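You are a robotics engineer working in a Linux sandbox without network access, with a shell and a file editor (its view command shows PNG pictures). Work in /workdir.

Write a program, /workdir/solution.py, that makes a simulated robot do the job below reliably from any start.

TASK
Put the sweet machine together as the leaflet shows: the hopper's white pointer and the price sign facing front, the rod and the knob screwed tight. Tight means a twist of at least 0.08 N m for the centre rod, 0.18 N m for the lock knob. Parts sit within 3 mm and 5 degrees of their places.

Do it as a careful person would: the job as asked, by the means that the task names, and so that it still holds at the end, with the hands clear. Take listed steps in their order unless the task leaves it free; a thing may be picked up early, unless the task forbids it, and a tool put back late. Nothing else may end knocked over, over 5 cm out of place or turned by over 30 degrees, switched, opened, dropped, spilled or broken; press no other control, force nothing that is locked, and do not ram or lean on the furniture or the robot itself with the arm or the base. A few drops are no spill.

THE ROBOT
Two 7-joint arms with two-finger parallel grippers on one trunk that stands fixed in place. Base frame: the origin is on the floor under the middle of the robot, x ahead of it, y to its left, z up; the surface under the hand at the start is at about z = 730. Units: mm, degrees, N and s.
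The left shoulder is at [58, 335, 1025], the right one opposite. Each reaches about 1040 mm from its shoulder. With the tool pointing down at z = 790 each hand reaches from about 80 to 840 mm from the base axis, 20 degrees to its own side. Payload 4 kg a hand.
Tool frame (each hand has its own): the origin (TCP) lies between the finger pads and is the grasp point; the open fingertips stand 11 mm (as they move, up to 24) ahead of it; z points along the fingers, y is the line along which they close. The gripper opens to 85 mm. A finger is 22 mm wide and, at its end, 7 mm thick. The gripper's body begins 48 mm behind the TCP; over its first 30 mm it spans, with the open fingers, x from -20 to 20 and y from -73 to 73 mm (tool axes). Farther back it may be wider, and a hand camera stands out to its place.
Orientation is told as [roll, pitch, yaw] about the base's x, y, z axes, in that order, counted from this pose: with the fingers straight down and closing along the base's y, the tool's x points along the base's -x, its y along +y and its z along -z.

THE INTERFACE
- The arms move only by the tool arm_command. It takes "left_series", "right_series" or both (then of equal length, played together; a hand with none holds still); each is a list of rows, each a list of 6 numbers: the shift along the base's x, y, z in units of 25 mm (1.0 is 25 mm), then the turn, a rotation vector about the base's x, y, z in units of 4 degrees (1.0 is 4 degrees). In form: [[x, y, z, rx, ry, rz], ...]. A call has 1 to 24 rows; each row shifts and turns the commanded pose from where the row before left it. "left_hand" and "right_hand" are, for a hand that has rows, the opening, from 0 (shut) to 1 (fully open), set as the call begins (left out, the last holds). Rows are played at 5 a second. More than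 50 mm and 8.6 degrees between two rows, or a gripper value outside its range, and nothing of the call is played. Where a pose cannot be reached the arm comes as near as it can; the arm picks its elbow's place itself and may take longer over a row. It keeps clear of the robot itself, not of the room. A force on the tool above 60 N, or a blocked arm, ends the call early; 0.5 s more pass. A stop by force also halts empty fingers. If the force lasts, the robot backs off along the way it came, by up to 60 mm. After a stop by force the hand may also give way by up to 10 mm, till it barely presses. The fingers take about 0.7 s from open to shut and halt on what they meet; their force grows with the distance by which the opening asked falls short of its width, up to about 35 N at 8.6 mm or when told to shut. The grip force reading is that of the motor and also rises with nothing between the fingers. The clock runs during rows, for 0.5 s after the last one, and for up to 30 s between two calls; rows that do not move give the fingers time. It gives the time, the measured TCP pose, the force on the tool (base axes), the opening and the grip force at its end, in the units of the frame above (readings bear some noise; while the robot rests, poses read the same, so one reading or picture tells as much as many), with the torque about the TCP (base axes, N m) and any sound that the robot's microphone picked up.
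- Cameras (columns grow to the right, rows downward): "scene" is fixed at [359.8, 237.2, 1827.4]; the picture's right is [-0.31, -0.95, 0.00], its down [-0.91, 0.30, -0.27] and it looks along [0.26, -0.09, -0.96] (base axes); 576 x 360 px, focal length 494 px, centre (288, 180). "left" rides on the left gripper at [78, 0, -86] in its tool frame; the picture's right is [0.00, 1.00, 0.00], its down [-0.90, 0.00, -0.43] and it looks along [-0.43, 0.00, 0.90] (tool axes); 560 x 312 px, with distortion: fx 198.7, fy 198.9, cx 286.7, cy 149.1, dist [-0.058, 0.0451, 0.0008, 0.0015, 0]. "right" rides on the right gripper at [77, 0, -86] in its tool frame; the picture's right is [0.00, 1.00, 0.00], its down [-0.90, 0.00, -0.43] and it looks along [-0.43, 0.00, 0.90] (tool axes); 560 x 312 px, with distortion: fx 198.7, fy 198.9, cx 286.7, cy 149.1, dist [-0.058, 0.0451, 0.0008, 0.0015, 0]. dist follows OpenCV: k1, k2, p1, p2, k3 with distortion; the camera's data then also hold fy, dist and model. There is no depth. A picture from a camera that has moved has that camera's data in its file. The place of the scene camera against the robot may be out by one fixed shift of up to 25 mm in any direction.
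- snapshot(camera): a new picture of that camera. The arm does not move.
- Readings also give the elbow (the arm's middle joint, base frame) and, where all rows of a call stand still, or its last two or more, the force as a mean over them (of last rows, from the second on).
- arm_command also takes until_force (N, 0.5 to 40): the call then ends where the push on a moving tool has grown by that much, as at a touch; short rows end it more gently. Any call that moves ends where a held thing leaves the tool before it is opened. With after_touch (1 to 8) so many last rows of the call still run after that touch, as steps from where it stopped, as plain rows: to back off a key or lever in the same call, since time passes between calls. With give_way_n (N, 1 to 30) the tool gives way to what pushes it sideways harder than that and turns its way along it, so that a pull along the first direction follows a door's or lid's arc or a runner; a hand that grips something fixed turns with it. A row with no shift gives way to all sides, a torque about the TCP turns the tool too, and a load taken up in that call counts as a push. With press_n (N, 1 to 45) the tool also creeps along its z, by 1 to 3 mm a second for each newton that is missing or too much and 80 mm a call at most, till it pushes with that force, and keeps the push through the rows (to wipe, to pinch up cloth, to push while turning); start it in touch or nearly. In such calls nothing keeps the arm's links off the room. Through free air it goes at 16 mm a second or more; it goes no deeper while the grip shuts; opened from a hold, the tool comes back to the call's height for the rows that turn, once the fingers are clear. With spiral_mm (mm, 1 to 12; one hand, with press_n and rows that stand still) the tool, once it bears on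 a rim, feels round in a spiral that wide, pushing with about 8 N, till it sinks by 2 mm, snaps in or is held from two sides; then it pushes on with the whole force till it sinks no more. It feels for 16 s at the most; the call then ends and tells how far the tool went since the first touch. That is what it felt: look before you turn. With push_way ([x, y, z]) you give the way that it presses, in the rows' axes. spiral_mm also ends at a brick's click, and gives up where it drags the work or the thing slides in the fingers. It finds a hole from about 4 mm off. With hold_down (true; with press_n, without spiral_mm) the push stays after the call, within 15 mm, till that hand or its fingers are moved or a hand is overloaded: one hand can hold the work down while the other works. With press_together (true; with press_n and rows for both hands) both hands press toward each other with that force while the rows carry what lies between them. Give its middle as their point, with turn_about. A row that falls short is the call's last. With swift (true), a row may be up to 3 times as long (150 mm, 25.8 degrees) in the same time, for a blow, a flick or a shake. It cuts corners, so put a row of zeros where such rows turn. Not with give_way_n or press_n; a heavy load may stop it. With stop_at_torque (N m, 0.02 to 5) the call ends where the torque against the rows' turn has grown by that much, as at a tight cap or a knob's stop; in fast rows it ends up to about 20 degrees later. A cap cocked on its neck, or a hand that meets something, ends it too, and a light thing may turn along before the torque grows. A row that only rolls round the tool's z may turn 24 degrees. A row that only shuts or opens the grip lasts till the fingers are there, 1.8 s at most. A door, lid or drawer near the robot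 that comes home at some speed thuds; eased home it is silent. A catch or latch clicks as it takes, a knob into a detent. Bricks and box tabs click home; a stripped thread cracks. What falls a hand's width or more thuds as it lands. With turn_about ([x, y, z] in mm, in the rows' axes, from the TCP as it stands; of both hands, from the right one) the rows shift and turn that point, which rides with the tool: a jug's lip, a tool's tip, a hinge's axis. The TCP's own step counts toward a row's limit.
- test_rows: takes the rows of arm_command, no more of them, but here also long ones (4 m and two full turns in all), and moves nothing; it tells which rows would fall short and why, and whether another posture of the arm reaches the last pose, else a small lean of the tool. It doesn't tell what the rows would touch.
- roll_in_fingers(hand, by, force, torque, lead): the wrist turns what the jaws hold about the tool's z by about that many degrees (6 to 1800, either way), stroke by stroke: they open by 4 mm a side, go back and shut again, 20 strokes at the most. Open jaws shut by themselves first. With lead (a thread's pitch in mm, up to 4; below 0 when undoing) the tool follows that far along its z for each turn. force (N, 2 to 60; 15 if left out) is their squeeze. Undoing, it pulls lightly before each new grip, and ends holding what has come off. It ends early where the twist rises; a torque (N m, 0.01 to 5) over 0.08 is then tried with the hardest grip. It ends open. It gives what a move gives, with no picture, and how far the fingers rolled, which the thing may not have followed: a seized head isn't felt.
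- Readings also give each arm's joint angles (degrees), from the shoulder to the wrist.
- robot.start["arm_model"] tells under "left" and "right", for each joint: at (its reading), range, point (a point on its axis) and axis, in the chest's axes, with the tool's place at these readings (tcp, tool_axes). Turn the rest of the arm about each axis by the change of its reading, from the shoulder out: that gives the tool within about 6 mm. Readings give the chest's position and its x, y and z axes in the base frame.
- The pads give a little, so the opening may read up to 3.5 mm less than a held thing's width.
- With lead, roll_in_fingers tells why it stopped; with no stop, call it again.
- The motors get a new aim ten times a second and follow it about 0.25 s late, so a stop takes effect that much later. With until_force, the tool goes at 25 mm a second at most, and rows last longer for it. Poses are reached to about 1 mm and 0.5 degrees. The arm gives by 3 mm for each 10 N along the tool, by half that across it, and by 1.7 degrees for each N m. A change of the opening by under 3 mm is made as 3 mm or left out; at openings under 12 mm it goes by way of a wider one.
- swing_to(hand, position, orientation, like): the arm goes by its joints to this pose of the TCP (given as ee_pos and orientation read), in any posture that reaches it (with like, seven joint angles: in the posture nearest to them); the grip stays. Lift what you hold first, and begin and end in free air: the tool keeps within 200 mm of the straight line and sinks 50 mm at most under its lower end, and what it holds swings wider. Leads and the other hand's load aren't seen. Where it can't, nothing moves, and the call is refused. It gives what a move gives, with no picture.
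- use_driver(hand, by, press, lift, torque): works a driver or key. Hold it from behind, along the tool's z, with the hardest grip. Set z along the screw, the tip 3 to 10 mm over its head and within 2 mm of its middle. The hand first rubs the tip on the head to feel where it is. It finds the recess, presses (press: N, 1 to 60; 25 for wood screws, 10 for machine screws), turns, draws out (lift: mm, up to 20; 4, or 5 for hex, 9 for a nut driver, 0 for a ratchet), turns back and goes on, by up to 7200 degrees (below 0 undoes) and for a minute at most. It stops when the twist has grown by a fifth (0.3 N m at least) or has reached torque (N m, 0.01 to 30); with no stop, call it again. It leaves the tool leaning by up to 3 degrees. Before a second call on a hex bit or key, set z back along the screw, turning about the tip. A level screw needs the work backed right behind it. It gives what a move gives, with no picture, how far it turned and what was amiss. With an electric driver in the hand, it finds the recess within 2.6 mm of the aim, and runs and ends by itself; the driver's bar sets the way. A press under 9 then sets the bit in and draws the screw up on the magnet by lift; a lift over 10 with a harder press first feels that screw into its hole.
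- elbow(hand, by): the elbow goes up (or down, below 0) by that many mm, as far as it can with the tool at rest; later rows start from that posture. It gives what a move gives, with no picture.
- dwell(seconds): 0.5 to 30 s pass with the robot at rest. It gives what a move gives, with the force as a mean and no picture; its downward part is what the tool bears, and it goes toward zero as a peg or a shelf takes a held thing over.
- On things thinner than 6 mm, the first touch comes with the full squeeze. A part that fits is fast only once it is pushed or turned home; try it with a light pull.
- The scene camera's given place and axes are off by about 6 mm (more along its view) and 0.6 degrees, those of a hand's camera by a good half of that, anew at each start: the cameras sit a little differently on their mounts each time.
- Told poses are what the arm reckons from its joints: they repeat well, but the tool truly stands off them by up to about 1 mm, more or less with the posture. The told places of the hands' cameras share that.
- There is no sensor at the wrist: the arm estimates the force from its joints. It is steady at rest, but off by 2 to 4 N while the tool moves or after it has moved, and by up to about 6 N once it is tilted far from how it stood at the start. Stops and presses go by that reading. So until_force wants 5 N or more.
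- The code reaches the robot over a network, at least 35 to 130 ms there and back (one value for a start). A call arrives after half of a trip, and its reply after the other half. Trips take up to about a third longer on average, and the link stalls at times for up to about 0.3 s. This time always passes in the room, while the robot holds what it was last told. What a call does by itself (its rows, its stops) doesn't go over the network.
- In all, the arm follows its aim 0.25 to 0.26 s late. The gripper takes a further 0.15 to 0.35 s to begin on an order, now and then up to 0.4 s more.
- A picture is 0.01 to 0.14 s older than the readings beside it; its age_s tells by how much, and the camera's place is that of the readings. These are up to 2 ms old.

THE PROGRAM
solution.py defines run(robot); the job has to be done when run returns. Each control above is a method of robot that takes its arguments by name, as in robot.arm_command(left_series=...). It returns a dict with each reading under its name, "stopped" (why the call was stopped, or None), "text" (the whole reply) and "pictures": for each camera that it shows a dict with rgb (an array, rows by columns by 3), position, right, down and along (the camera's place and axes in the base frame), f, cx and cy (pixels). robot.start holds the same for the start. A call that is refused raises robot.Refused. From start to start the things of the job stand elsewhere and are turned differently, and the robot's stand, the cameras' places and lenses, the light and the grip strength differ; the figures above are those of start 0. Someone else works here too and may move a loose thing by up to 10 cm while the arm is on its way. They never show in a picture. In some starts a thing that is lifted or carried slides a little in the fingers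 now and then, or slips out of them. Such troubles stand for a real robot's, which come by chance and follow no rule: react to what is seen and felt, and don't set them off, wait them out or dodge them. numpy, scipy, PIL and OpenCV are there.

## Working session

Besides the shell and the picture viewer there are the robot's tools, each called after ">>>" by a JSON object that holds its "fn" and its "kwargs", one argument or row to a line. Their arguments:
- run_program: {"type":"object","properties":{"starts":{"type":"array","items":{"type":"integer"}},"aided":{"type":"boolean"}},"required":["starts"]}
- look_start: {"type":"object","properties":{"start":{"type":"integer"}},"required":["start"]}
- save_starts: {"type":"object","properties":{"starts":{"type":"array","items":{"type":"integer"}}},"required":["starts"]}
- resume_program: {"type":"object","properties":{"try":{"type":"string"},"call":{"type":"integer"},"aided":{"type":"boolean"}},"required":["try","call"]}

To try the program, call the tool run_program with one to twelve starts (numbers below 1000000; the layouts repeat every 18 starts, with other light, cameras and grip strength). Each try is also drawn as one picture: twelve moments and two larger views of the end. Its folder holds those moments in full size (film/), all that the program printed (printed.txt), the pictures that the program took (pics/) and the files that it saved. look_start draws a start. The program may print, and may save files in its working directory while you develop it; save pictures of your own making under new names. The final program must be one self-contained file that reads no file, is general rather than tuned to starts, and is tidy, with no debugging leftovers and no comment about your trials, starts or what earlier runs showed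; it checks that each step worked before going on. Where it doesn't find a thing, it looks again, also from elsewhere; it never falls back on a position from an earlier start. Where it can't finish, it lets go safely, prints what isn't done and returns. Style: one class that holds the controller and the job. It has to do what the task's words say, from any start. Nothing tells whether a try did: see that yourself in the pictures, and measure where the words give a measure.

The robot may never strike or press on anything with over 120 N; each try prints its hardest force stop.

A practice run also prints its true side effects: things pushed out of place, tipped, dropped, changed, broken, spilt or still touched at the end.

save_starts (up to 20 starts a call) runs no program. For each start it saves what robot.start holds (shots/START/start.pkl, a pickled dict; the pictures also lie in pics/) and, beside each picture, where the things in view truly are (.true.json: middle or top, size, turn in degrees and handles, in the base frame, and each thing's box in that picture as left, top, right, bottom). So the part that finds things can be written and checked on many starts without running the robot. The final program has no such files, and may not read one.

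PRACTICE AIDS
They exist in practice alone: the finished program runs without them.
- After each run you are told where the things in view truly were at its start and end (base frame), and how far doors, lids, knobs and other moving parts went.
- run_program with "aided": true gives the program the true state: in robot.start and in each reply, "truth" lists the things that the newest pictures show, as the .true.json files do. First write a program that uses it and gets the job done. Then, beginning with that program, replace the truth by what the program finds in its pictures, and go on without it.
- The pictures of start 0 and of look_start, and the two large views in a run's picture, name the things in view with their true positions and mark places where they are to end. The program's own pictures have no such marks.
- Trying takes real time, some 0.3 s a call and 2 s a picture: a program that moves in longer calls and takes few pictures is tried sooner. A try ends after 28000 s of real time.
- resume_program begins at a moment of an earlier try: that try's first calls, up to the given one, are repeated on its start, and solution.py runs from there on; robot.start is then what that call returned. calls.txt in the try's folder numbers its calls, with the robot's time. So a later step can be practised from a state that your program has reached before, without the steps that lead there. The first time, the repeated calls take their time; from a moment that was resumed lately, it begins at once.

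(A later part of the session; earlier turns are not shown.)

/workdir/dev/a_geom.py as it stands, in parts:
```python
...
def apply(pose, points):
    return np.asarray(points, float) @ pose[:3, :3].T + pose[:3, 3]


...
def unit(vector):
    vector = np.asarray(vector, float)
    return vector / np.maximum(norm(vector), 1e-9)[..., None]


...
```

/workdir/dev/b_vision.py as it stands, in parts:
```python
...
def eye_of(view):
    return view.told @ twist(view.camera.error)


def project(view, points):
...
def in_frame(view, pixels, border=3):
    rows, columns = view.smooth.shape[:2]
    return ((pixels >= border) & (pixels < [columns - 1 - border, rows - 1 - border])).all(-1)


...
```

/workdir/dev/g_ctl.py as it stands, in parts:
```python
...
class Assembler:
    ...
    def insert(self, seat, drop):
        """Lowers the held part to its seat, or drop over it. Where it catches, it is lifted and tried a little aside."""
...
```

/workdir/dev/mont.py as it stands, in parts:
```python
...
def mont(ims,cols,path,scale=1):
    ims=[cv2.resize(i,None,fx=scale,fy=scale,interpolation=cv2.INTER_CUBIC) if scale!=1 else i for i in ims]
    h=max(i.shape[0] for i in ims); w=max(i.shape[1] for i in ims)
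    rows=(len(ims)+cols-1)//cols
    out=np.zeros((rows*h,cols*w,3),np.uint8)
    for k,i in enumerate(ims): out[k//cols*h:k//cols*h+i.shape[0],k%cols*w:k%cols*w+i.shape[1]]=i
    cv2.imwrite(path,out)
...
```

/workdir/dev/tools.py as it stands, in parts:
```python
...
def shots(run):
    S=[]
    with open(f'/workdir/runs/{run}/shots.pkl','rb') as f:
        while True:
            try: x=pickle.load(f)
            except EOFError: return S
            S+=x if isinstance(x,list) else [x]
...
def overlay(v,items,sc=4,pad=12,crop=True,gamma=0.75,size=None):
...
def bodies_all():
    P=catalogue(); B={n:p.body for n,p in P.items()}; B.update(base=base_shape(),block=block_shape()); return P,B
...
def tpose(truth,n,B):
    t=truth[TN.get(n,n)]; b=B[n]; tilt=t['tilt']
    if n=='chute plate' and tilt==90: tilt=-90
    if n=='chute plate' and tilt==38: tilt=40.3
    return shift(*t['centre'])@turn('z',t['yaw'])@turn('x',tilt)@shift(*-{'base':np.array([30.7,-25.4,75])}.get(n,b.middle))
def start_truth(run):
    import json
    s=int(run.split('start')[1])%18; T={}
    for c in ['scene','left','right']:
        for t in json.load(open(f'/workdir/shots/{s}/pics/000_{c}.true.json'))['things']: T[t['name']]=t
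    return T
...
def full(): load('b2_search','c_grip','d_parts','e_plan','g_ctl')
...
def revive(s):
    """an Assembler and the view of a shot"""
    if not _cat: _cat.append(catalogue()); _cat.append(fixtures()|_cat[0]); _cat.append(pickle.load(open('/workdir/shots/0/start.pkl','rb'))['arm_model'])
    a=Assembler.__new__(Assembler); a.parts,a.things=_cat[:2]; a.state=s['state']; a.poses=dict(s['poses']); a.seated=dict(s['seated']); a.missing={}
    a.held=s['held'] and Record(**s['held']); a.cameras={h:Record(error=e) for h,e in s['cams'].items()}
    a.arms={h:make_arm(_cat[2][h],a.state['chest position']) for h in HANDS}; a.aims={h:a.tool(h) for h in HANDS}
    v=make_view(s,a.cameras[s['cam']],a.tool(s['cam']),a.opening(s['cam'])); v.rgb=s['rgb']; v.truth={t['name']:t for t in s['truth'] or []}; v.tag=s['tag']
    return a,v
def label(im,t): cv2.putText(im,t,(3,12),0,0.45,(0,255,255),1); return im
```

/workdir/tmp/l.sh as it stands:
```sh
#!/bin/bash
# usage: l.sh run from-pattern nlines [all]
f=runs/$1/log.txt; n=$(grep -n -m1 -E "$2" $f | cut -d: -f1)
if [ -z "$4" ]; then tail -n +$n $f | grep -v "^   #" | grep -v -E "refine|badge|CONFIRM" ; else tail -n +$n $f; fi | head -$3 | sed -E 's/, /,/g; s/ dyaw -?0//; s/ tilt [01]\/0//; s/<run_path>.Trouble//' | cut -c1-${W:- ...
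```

View /workdir/tmp/m.png

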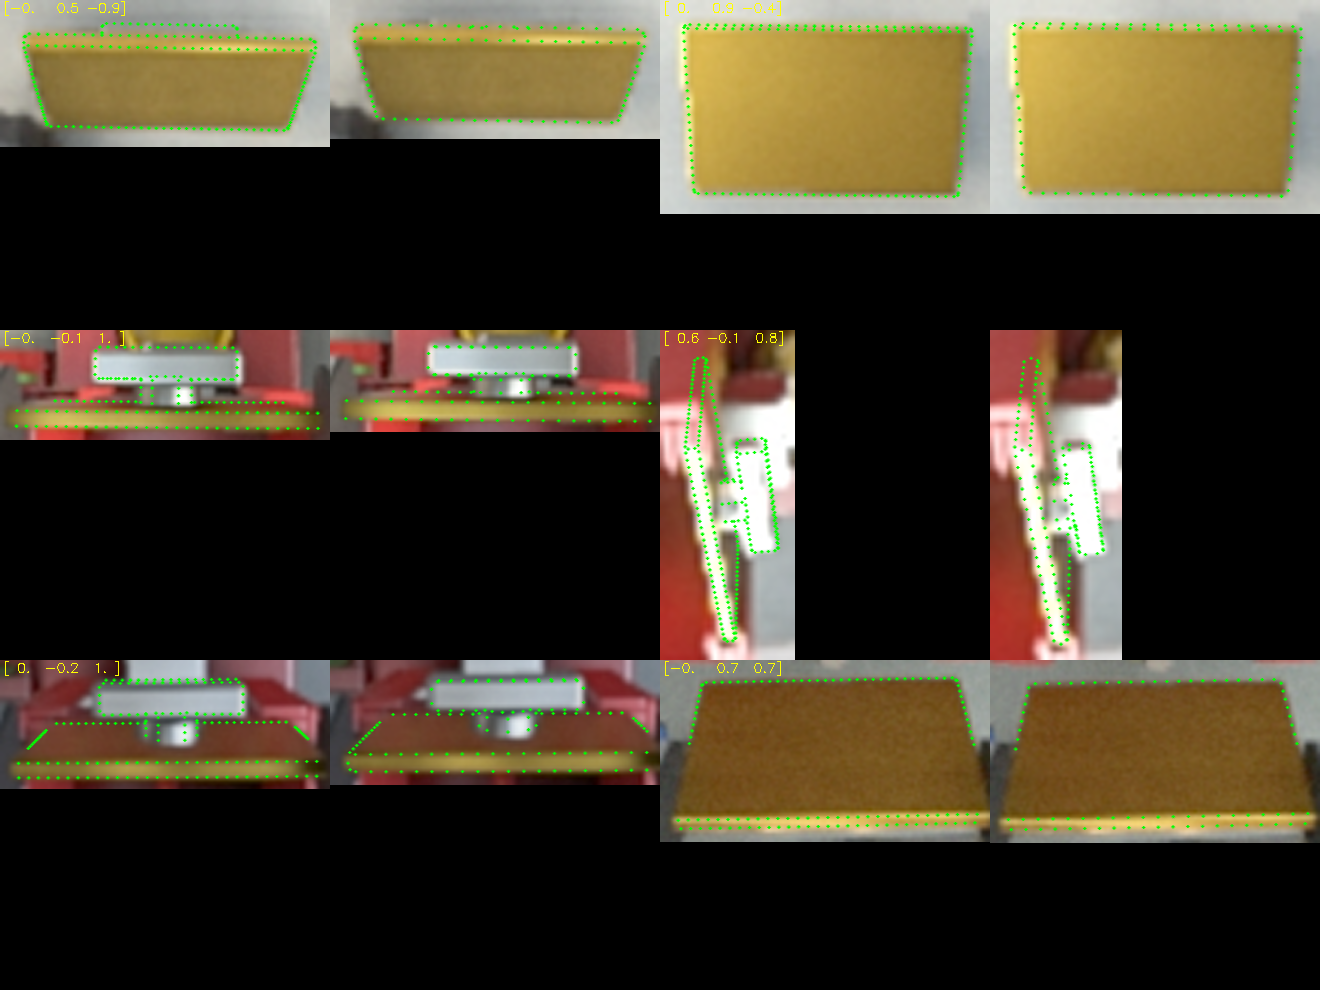

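```bash
cd /workdir && export OMP_NUM_THREADS=1 && W=190 tmp/l.sh 018_start2 "PLAN small ring" 120 | grep -v -E "PIC|MACHINE" | head -32 | sed -E 's/ F \[.*//'; python tmp/p.py "[1]" | head -8; grep -E "DECIDE (coin box|chute|dosing|lock)" runs/018_start1/log.txt
```

```text
PLAN small ring left legs 1 drop 7.0 call 708
  MEASURE small ring 0.62 step [-0.6,0.0,-0.2,0.2,-0.5,-0.4] err [0.1,1.9,-0.9] | seen off [0.1,-1.7,61.3,-0.8,0.2,30.1] TRUE off [0.6,-0.3,62.0] yaw -85 tilt 0
  LOWER small ring left 5.9 tried [0.4,-0.3,5.8,-0.1,-0.1,30.1]
  MEASURE small ring 0.61 step [0.0,0.2,-0.5,0.6,0.3,0.0] err [1.0,1.3,-0.5] tilt 1/2 | seen off [0.0,-0.4,6.8,0.1,0.6,29.9] TRUE off [1.6,0.6,7.0] yaw -85 tilt 2
  MEASURE small ring 0.65 step [0.9,0.4,0.1,0.0,-0.0,0.0] err [0.5,1.1,-0.2] | seen off [0.3,0.6,0.2,0.0,-0.0,30.2] TRUE off [1.6,1.6,0.0] yaw -85 tilt 0
CHECK small ring True TRUE off [1.6,1.6,0.0] yaw -85 tilt 0
PLAN domed lid right legs 1 drop 0 call 741
  MEASURE domed lid 0.65 step [0.3,0.1,0.3,0.0,-0.3,0.0] err [0.0,0.8,-0.4] tilt 1/1 | seen off [0.0,0.3,52.9,0.4,-0.7,-75.1] TRUE off [1.6,0.6,53.0] yaw -20 tilt 1
  LOWER domed lid left 4.0 tried [-0.3,-0.8,4.0,-0.5,-0.3,-75.2]
  LOWER domed lid left 4.0 tried [0.4,-0.2,4.0,-0.1,-0.2,-75.2]
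  MEASURE domed lid 0.63 step [1.0,-0.1,0.8,0.7,-2.4,0.3] err [-0.3,0.6,-1.0] tilt 3/1 | seen off [-1.7,-0.7,6.3,1.5,-2.3,-74.1] TRUE off [1.6,-0.4,7.0] yaw -21 tilt 1
  LOWER domed lid left 3.0 tried [-1.8,0.2,3.0,-0.4,-0.0,-75.1]
  LOWER domed lid left 3.4 tried [-1.2,0.3,3.4,-0.3,0.2,-75.1]
  LOWER domed lid left 3.6 tried [-0.6,0.2,3.6,-0.1,0.2,-74.9]
  LOWER domed lid left 3.4 tried [-0.5,0.0,3.4,-0.3,0.1,-75.0]
  LOWER domed lid left 3.4 tried [-0.3,0.0,3.4,-0.3,-0.2,-75.1]
  MEASURE domed lid 0.65 step [0.2,0.3,-0.2,-0.0,-0.8,0.0] err [-0.8,1.1,-1.9] | seen off [-0.7,0.1,6.5,0.6,-0.7,-75.0] TRUE off [1.6,0.6,8.0] yaw -23 tilt 0
  LOWER domed lid left 5.5 tried [-0.1,-0.2,5.6,-0.4,0.2,-75.2]
  LOWER domed lid left 3.9 tried [0.9,0.3,3.9,-0.1,0.0,-74.8]
  LOWER domed lid left 3.8 tried [1.4,0.7,3.8,-0.0,0.1,-75.1]
  LOWER domed lid left 3.7 tried [-1.4,-0.6,3.7,-0.1,-0.0,-74.9]
  LOWER domed lid left 3.9 tried [1.3,-0.8,4.0,-0.2,0.2,-75.0]
  MEASURE domed lid 0.61 step [2.9,0.2,0.9,-0.0,-1.7,0.2] err [0.4,0.2,-1.8] | seen off [0.5,-0.9,5.2,1.3,-0.9,-76.0] TRUE off [2.5,-1.4,7.0] yaw -31 tilt 0
  LOWER domed lid left 1.3 tried [0.2,0.7,1.3,-0.0,-0.0,-74.8]
  MEASURE domed lid 0.60 step [-0.1,0.0,-0.1,0.2,-0.2,0.1] err [-0.5,0.6,-1.7] tilt 0/1 | seen off [-0.8,0.4,1.6,0.0,-0.3,-74.8] TRUE off [1.6,0.6,3.0] yaw -29 tilt 1
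  MEASURE domed lid 0.66 step [0.3,-0.3,-0.2,0.0,-0.2,-0.0] err [-1.1,0.4,-0.6] | seen off [-0.9,0.2,-0.3,-0.1,-0.2,-74.4] TRUE off [1.6,-0.4,0.0] yaw -30 tilt 0
CHECK domed lid True TRUE off [1.6,-0.4,0.0] yaw -30 tilt 0
PLAN lock knob left legs 1 drop 0 call 870
  MEASURE lock knob 0.60 step [-0.3,0.0,-0.0,0.2,-0.1,0.0] err [0.6,0.9,-0.7] tilt 0/1 | seen off [2.1,-0.5,25.8,-0.1,-0.2,135.5] TRUE off [4.6,-0.5,26.3] yaw -136 tilt 1
  LOWER lock knob left 9.4 tried [0.1,4.3,9.4,-0.2,0.2,135.1]
  LOWER lock knob left 9.6 tried [0.0,0.1,9.6,0.2,0.2,135.1]
  LOWER lock knob left 5.4 tried [-1.2,-0.7,5.4,-0.1,-0.1,135.2]
start 1 [590. -75.] -91.0
   coin box right legs 1 (5, 445, 42, -26) (5, 665, 76, -23) drop 18 [631. -76.] 0.1
   chute plate right legs 1 (30, 303, 32, -9) (10, 617, 72, 155) drop 64 [549. -74.] 0.1
   price sign right legs 1 (5, 503, 44, 77) (5, 528, 49, 62) drop 0 [ 538. -161.] 0.1
   coin plate right legs 2 (36, 574, 77, 6) (37, 490, 56, -149) drop 0 [ 460. -170.] 0.4
   coin plate right legs 1 (38, 461, 51, -30) (15, 640, 79, 156) drop 22 [549. -74.] 0.1
   hopper left legs 1 (10, 532, 36, 44) (10, 652, 62, -30) drop 0 [590. -75.] 0.5
   dosing wheel right legs 1 (5, 410, 30, -43) (5, 628, 70, -46) drop 0 [590. -75.] 0.4
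DECIDE dosing wheel True err [0.2, -0.6, 0.1] dyaw 0 tilt 0/0
DECIDE lock knob True err [-0.4, -0.0, -0.4] dyaw -0 tilt 0/0
DECIDE coin box True err [516.6, 294.1, 0.6] dyaw -169 tilt 0/0
DECIDE chute plate True err [0.1, 1.6, -1.0] dyaw -2 tilt 40/38
```

```bash
cd /workdir && export OMP_NUM_THREADS=1 && grep -h -E "CAND (coin box|globe|centre|price|lock)" runs/018_start*/log.txt | head -48 | sed -E 's/, /,/g' | cut -c1-150 | sort -s -k2,2
```

```text
  CAND centre rod [(0.43,[660,-320,789]),(0.4,[878,-434,737]),(0.4,[879,-434,737]),(0.4,[927,-435,737])]
  CAND centre rod [(0.66,[660,-321,789]),(0.66,[660,-321,789]),(0.27,[747,-292,737]),(0.24,[730,-346,737])]
  CAND centre rod [(0.63,[589,-463,789]),(0.4,[982,-410,737]),(0.4,[983,-389,737]),(0.38,[980,-523,737])]
  CAND centre rod [(0.59,[507,-303,788]),(0.38,[874,-481,737]),(0.38,[840,-481,737]),(0.37,[842,-481,737])]
  CAND centre rod [(0.52,[730,-360,789]),(0.33,[920,-533,737]),(0.32,[611,-530,737]),(0.32,[580,-531,736])]
  CAND centre rod [(0.62,[603,-301,789]),(0.38,[745,167,736]),(0.37,[855,-482,736]),(0.36,[875,-482,737])]
  CAND centre rod [(0.4,[702,-309,789]),(0.38,[786,202,737]),(0.32,[689,144,737]),(0.31,[656,144,737])]
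  CAND centre rod [(0.77,[702,-309,789]),(0.75,[702,-309,789]),(0.27,[832,-428,737]),(0.27,[831,-428,737])]
  CAND coin box [(0.54,[799,-325,770]),(0.25,[785,-340,770]),(0.22,[775,-308,770]),(0.15,[764,-320,770])]
  CAND coin box [(0.4,[432,-197,770]),(0.29,[945,95,770]),(0.26,[435,-182,770]),(0.22,[432,-197,770])]
  CAND coin box [(0.45,[431,-198,770]),(0.36,[431,-198,770]),(0.21,[434,-184,770]),(0.15,[434,-197,770])]
  CAND coin box [(0.58,[948,96,770]),(0.43,[948,94,770]),(0.38,[948,112,770]),(0.28,[920,95,770])]
  CAND coin box [(0.44,[413,-95,770]),(0.4,[413,-94,770]),(0.24,[426,-87,770]),(0.21,[947,209,770])]
  CAND coin box [(0.59,[413,-95,770]),(0.47,[413,-95,770]),(0.18,[406,-81,770]),(0.17,[408,-87,770])]
  CAND coin box [(0.59,[651,-246,770]),(0.58,[651,-246,770]),(0.57,[651,-246,770]),(0.31,[636,-251,770])]
  CAND coin box [(0.57,[590,-377,770]),(0.56,[590,-377,770]),(0.37,[593,-377,770]),(0.31,[590,-406,770])]
  CAND coin box [(0.6,[616,-404,770]),(0.6,[617,-404,770]),(0.33,[615,-404,770]),(0.25,[626,-415,770])]
  CAND globe [(0.57,[709,310,777]),(0.32,[698,313,777])]
  CAND globe [(0.44,[564,98,777]),(0.31,[564,106,777])]
  CAND globe [(0.57,[564,98,776]),(0.45,[564,98,777]),(0.23,[563,86,777])]
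  CAND globe [(0.45,[579,226,777]),(0.32,[577,237,777])]
  CAND globe [(0.53,[578,227,777]),(0.42,[578,227,777]),(0.2,[577,213,777])]
  CAND globe [(0.41,[563,241,777]),(0.27,[574,241,777]),(0.13,[578,226,910])]
  CAND globe [(0.56,[563,241,777]),(0.45,[564,241,777]),(0.2,[577,240,777])]
  CAND globe [(0.37,[758,166,777]),(0.27,[749,169,778])]
  CAND globe [(0.51,[758,166,777]),(0.4,[758,166,777]),(0.23,[769,164,777])]
  CAND globe [(0.44,[708,266,777]),(0.28,[698,270,777])]
  CAND globe [(0.63,[707,267,777]),(0.5,[707,267,777]),(0.23,[722,261,777])]
  CAND globe [(0.39,[676,271,777]),(0.13,[697,-617,777])]
  CAND globe [(0.5,[676,271,777]),(0.4,[675,272,777]),(0.2,[687,274,777])]
  CAND lock knob [(0.57,[570,-25,739]),(0.18,[806,-333,739])]
  CAND lock knob [(0.64,[421,-111,739]),(0.25,[426,-214,739])]
  CAND lock knob [(0.69,[439,102,739]),(0.16,[400,-106,739])]
  CAND lock knob [(0.65,[561,-148,739]),(0.18,[183,445,739])]
  CAND lock knob [(0.63,[572,-3,739]),(0.23,[608,-383,739])]
  CAND lock knob [(0.66,[462,2,739]),(0.18,[624,-423,739])]
  CAND price sign [(0.56,[611,-301,767]),(0.33,[695,-633,731]),(0.31,[683,-632,731]),(0.31,[682,-632,731])]
  CAND price sign [(0.57,[611,-301,767]),(0.56,[611,-301,767]),(0.08,[567,-281,767]),(0.07,[692,-312,731])]
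  CAND price sign [(0.49,[538,-447,767]),(0.3,[644,-748,731]),(0.3,[626,-738,731]),(0.3,[626,-738,731])]
  CAND price sign [(0.58,[538,-448,768]),(0.57,[538,-448,768]),(0.06,[492,-432,768]),(0.05,[452,-498,731])]
  CAND price sign [(0.58,[453,-296,767]),(0.32,[589,-636,731]),(0.32,[589,-636,731]),(0.3,[629,-680,731])]
  CAND price sign [(0.7,[454,-297,767]),(0.68,[454,-297,767]),(0.07,[360,-283,767]),(0.07,[503,-311,731])]
  CAND price sign [(0.62,[676,-357,767]),(0.35,[726,-722,731]),(0.34,[726,-722,731]),(0.33,[772,-690,731])]
  CAND price sign [(0.69,[677,-358,768]),(0.69,[677,-358,768]),(0.08,[631,-355,767]),(0.05,[580,-354,767])]
  CAND price sign [(0.6,[550,-301,768]),(0.36,[723,-639,731]),(0.33,[695,-689,731]),(0.25,[720,-653,731])]
  CAND price sign [(0.68,[550,-301,767]),(0.67,[550,-301,767]),(0.07,[503,-302,768]),(0.06,[451,-300,768])]
  CAND price sign [(0.54,[651,-293,768]),(0.28,[686,-686,731]),(0.27,[724,-660,731]),(0.26,[722,-660,731])]
  CAND price sign [(0.55,[651,-293,767]),(0.55,[651,-293,767]),(0.07,[605,-278,768]),(0.07,[612,-398,731])]
```

```bash
cd /workdir && export OMP_NUM_THREADS=1 && python - <<'E'
import sys; sys.path.insert(0,'dev'); import tools; tools.full(); from tools import *
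S=shots('018_start1'); ims=[]
a0,_=revive(S[-1]); b=a0.parts['coin box'].body
for i,s in enumerate(S):
    if 'survey' in s['tag'] or 'scan' in s['tag']:
        a,v=revive(s); v.camera=a0.cameras[s['cam']]
        T=start_truth('018_start1'); P,B=bodies_all(); tp=tpose(T,'coin box',B)
        for p in (tp,a0.poses['coin box']):
            c=project(v,apply(p,b.middle))
            if in_frame(v,c,40) and len(ims)<18 and unit(apply(p,b.middle)-eye_of(v)[:3,3])[2]<-0.75:
                try: ims.append(label(overlay(v,[(b,p,())],size=230,pad=25),f"{i} {s['tag'][:12]}"))
                except Exception as e: pass
mont(ims,6,'tmp/m.png')
E
```

```text
(no output)
```

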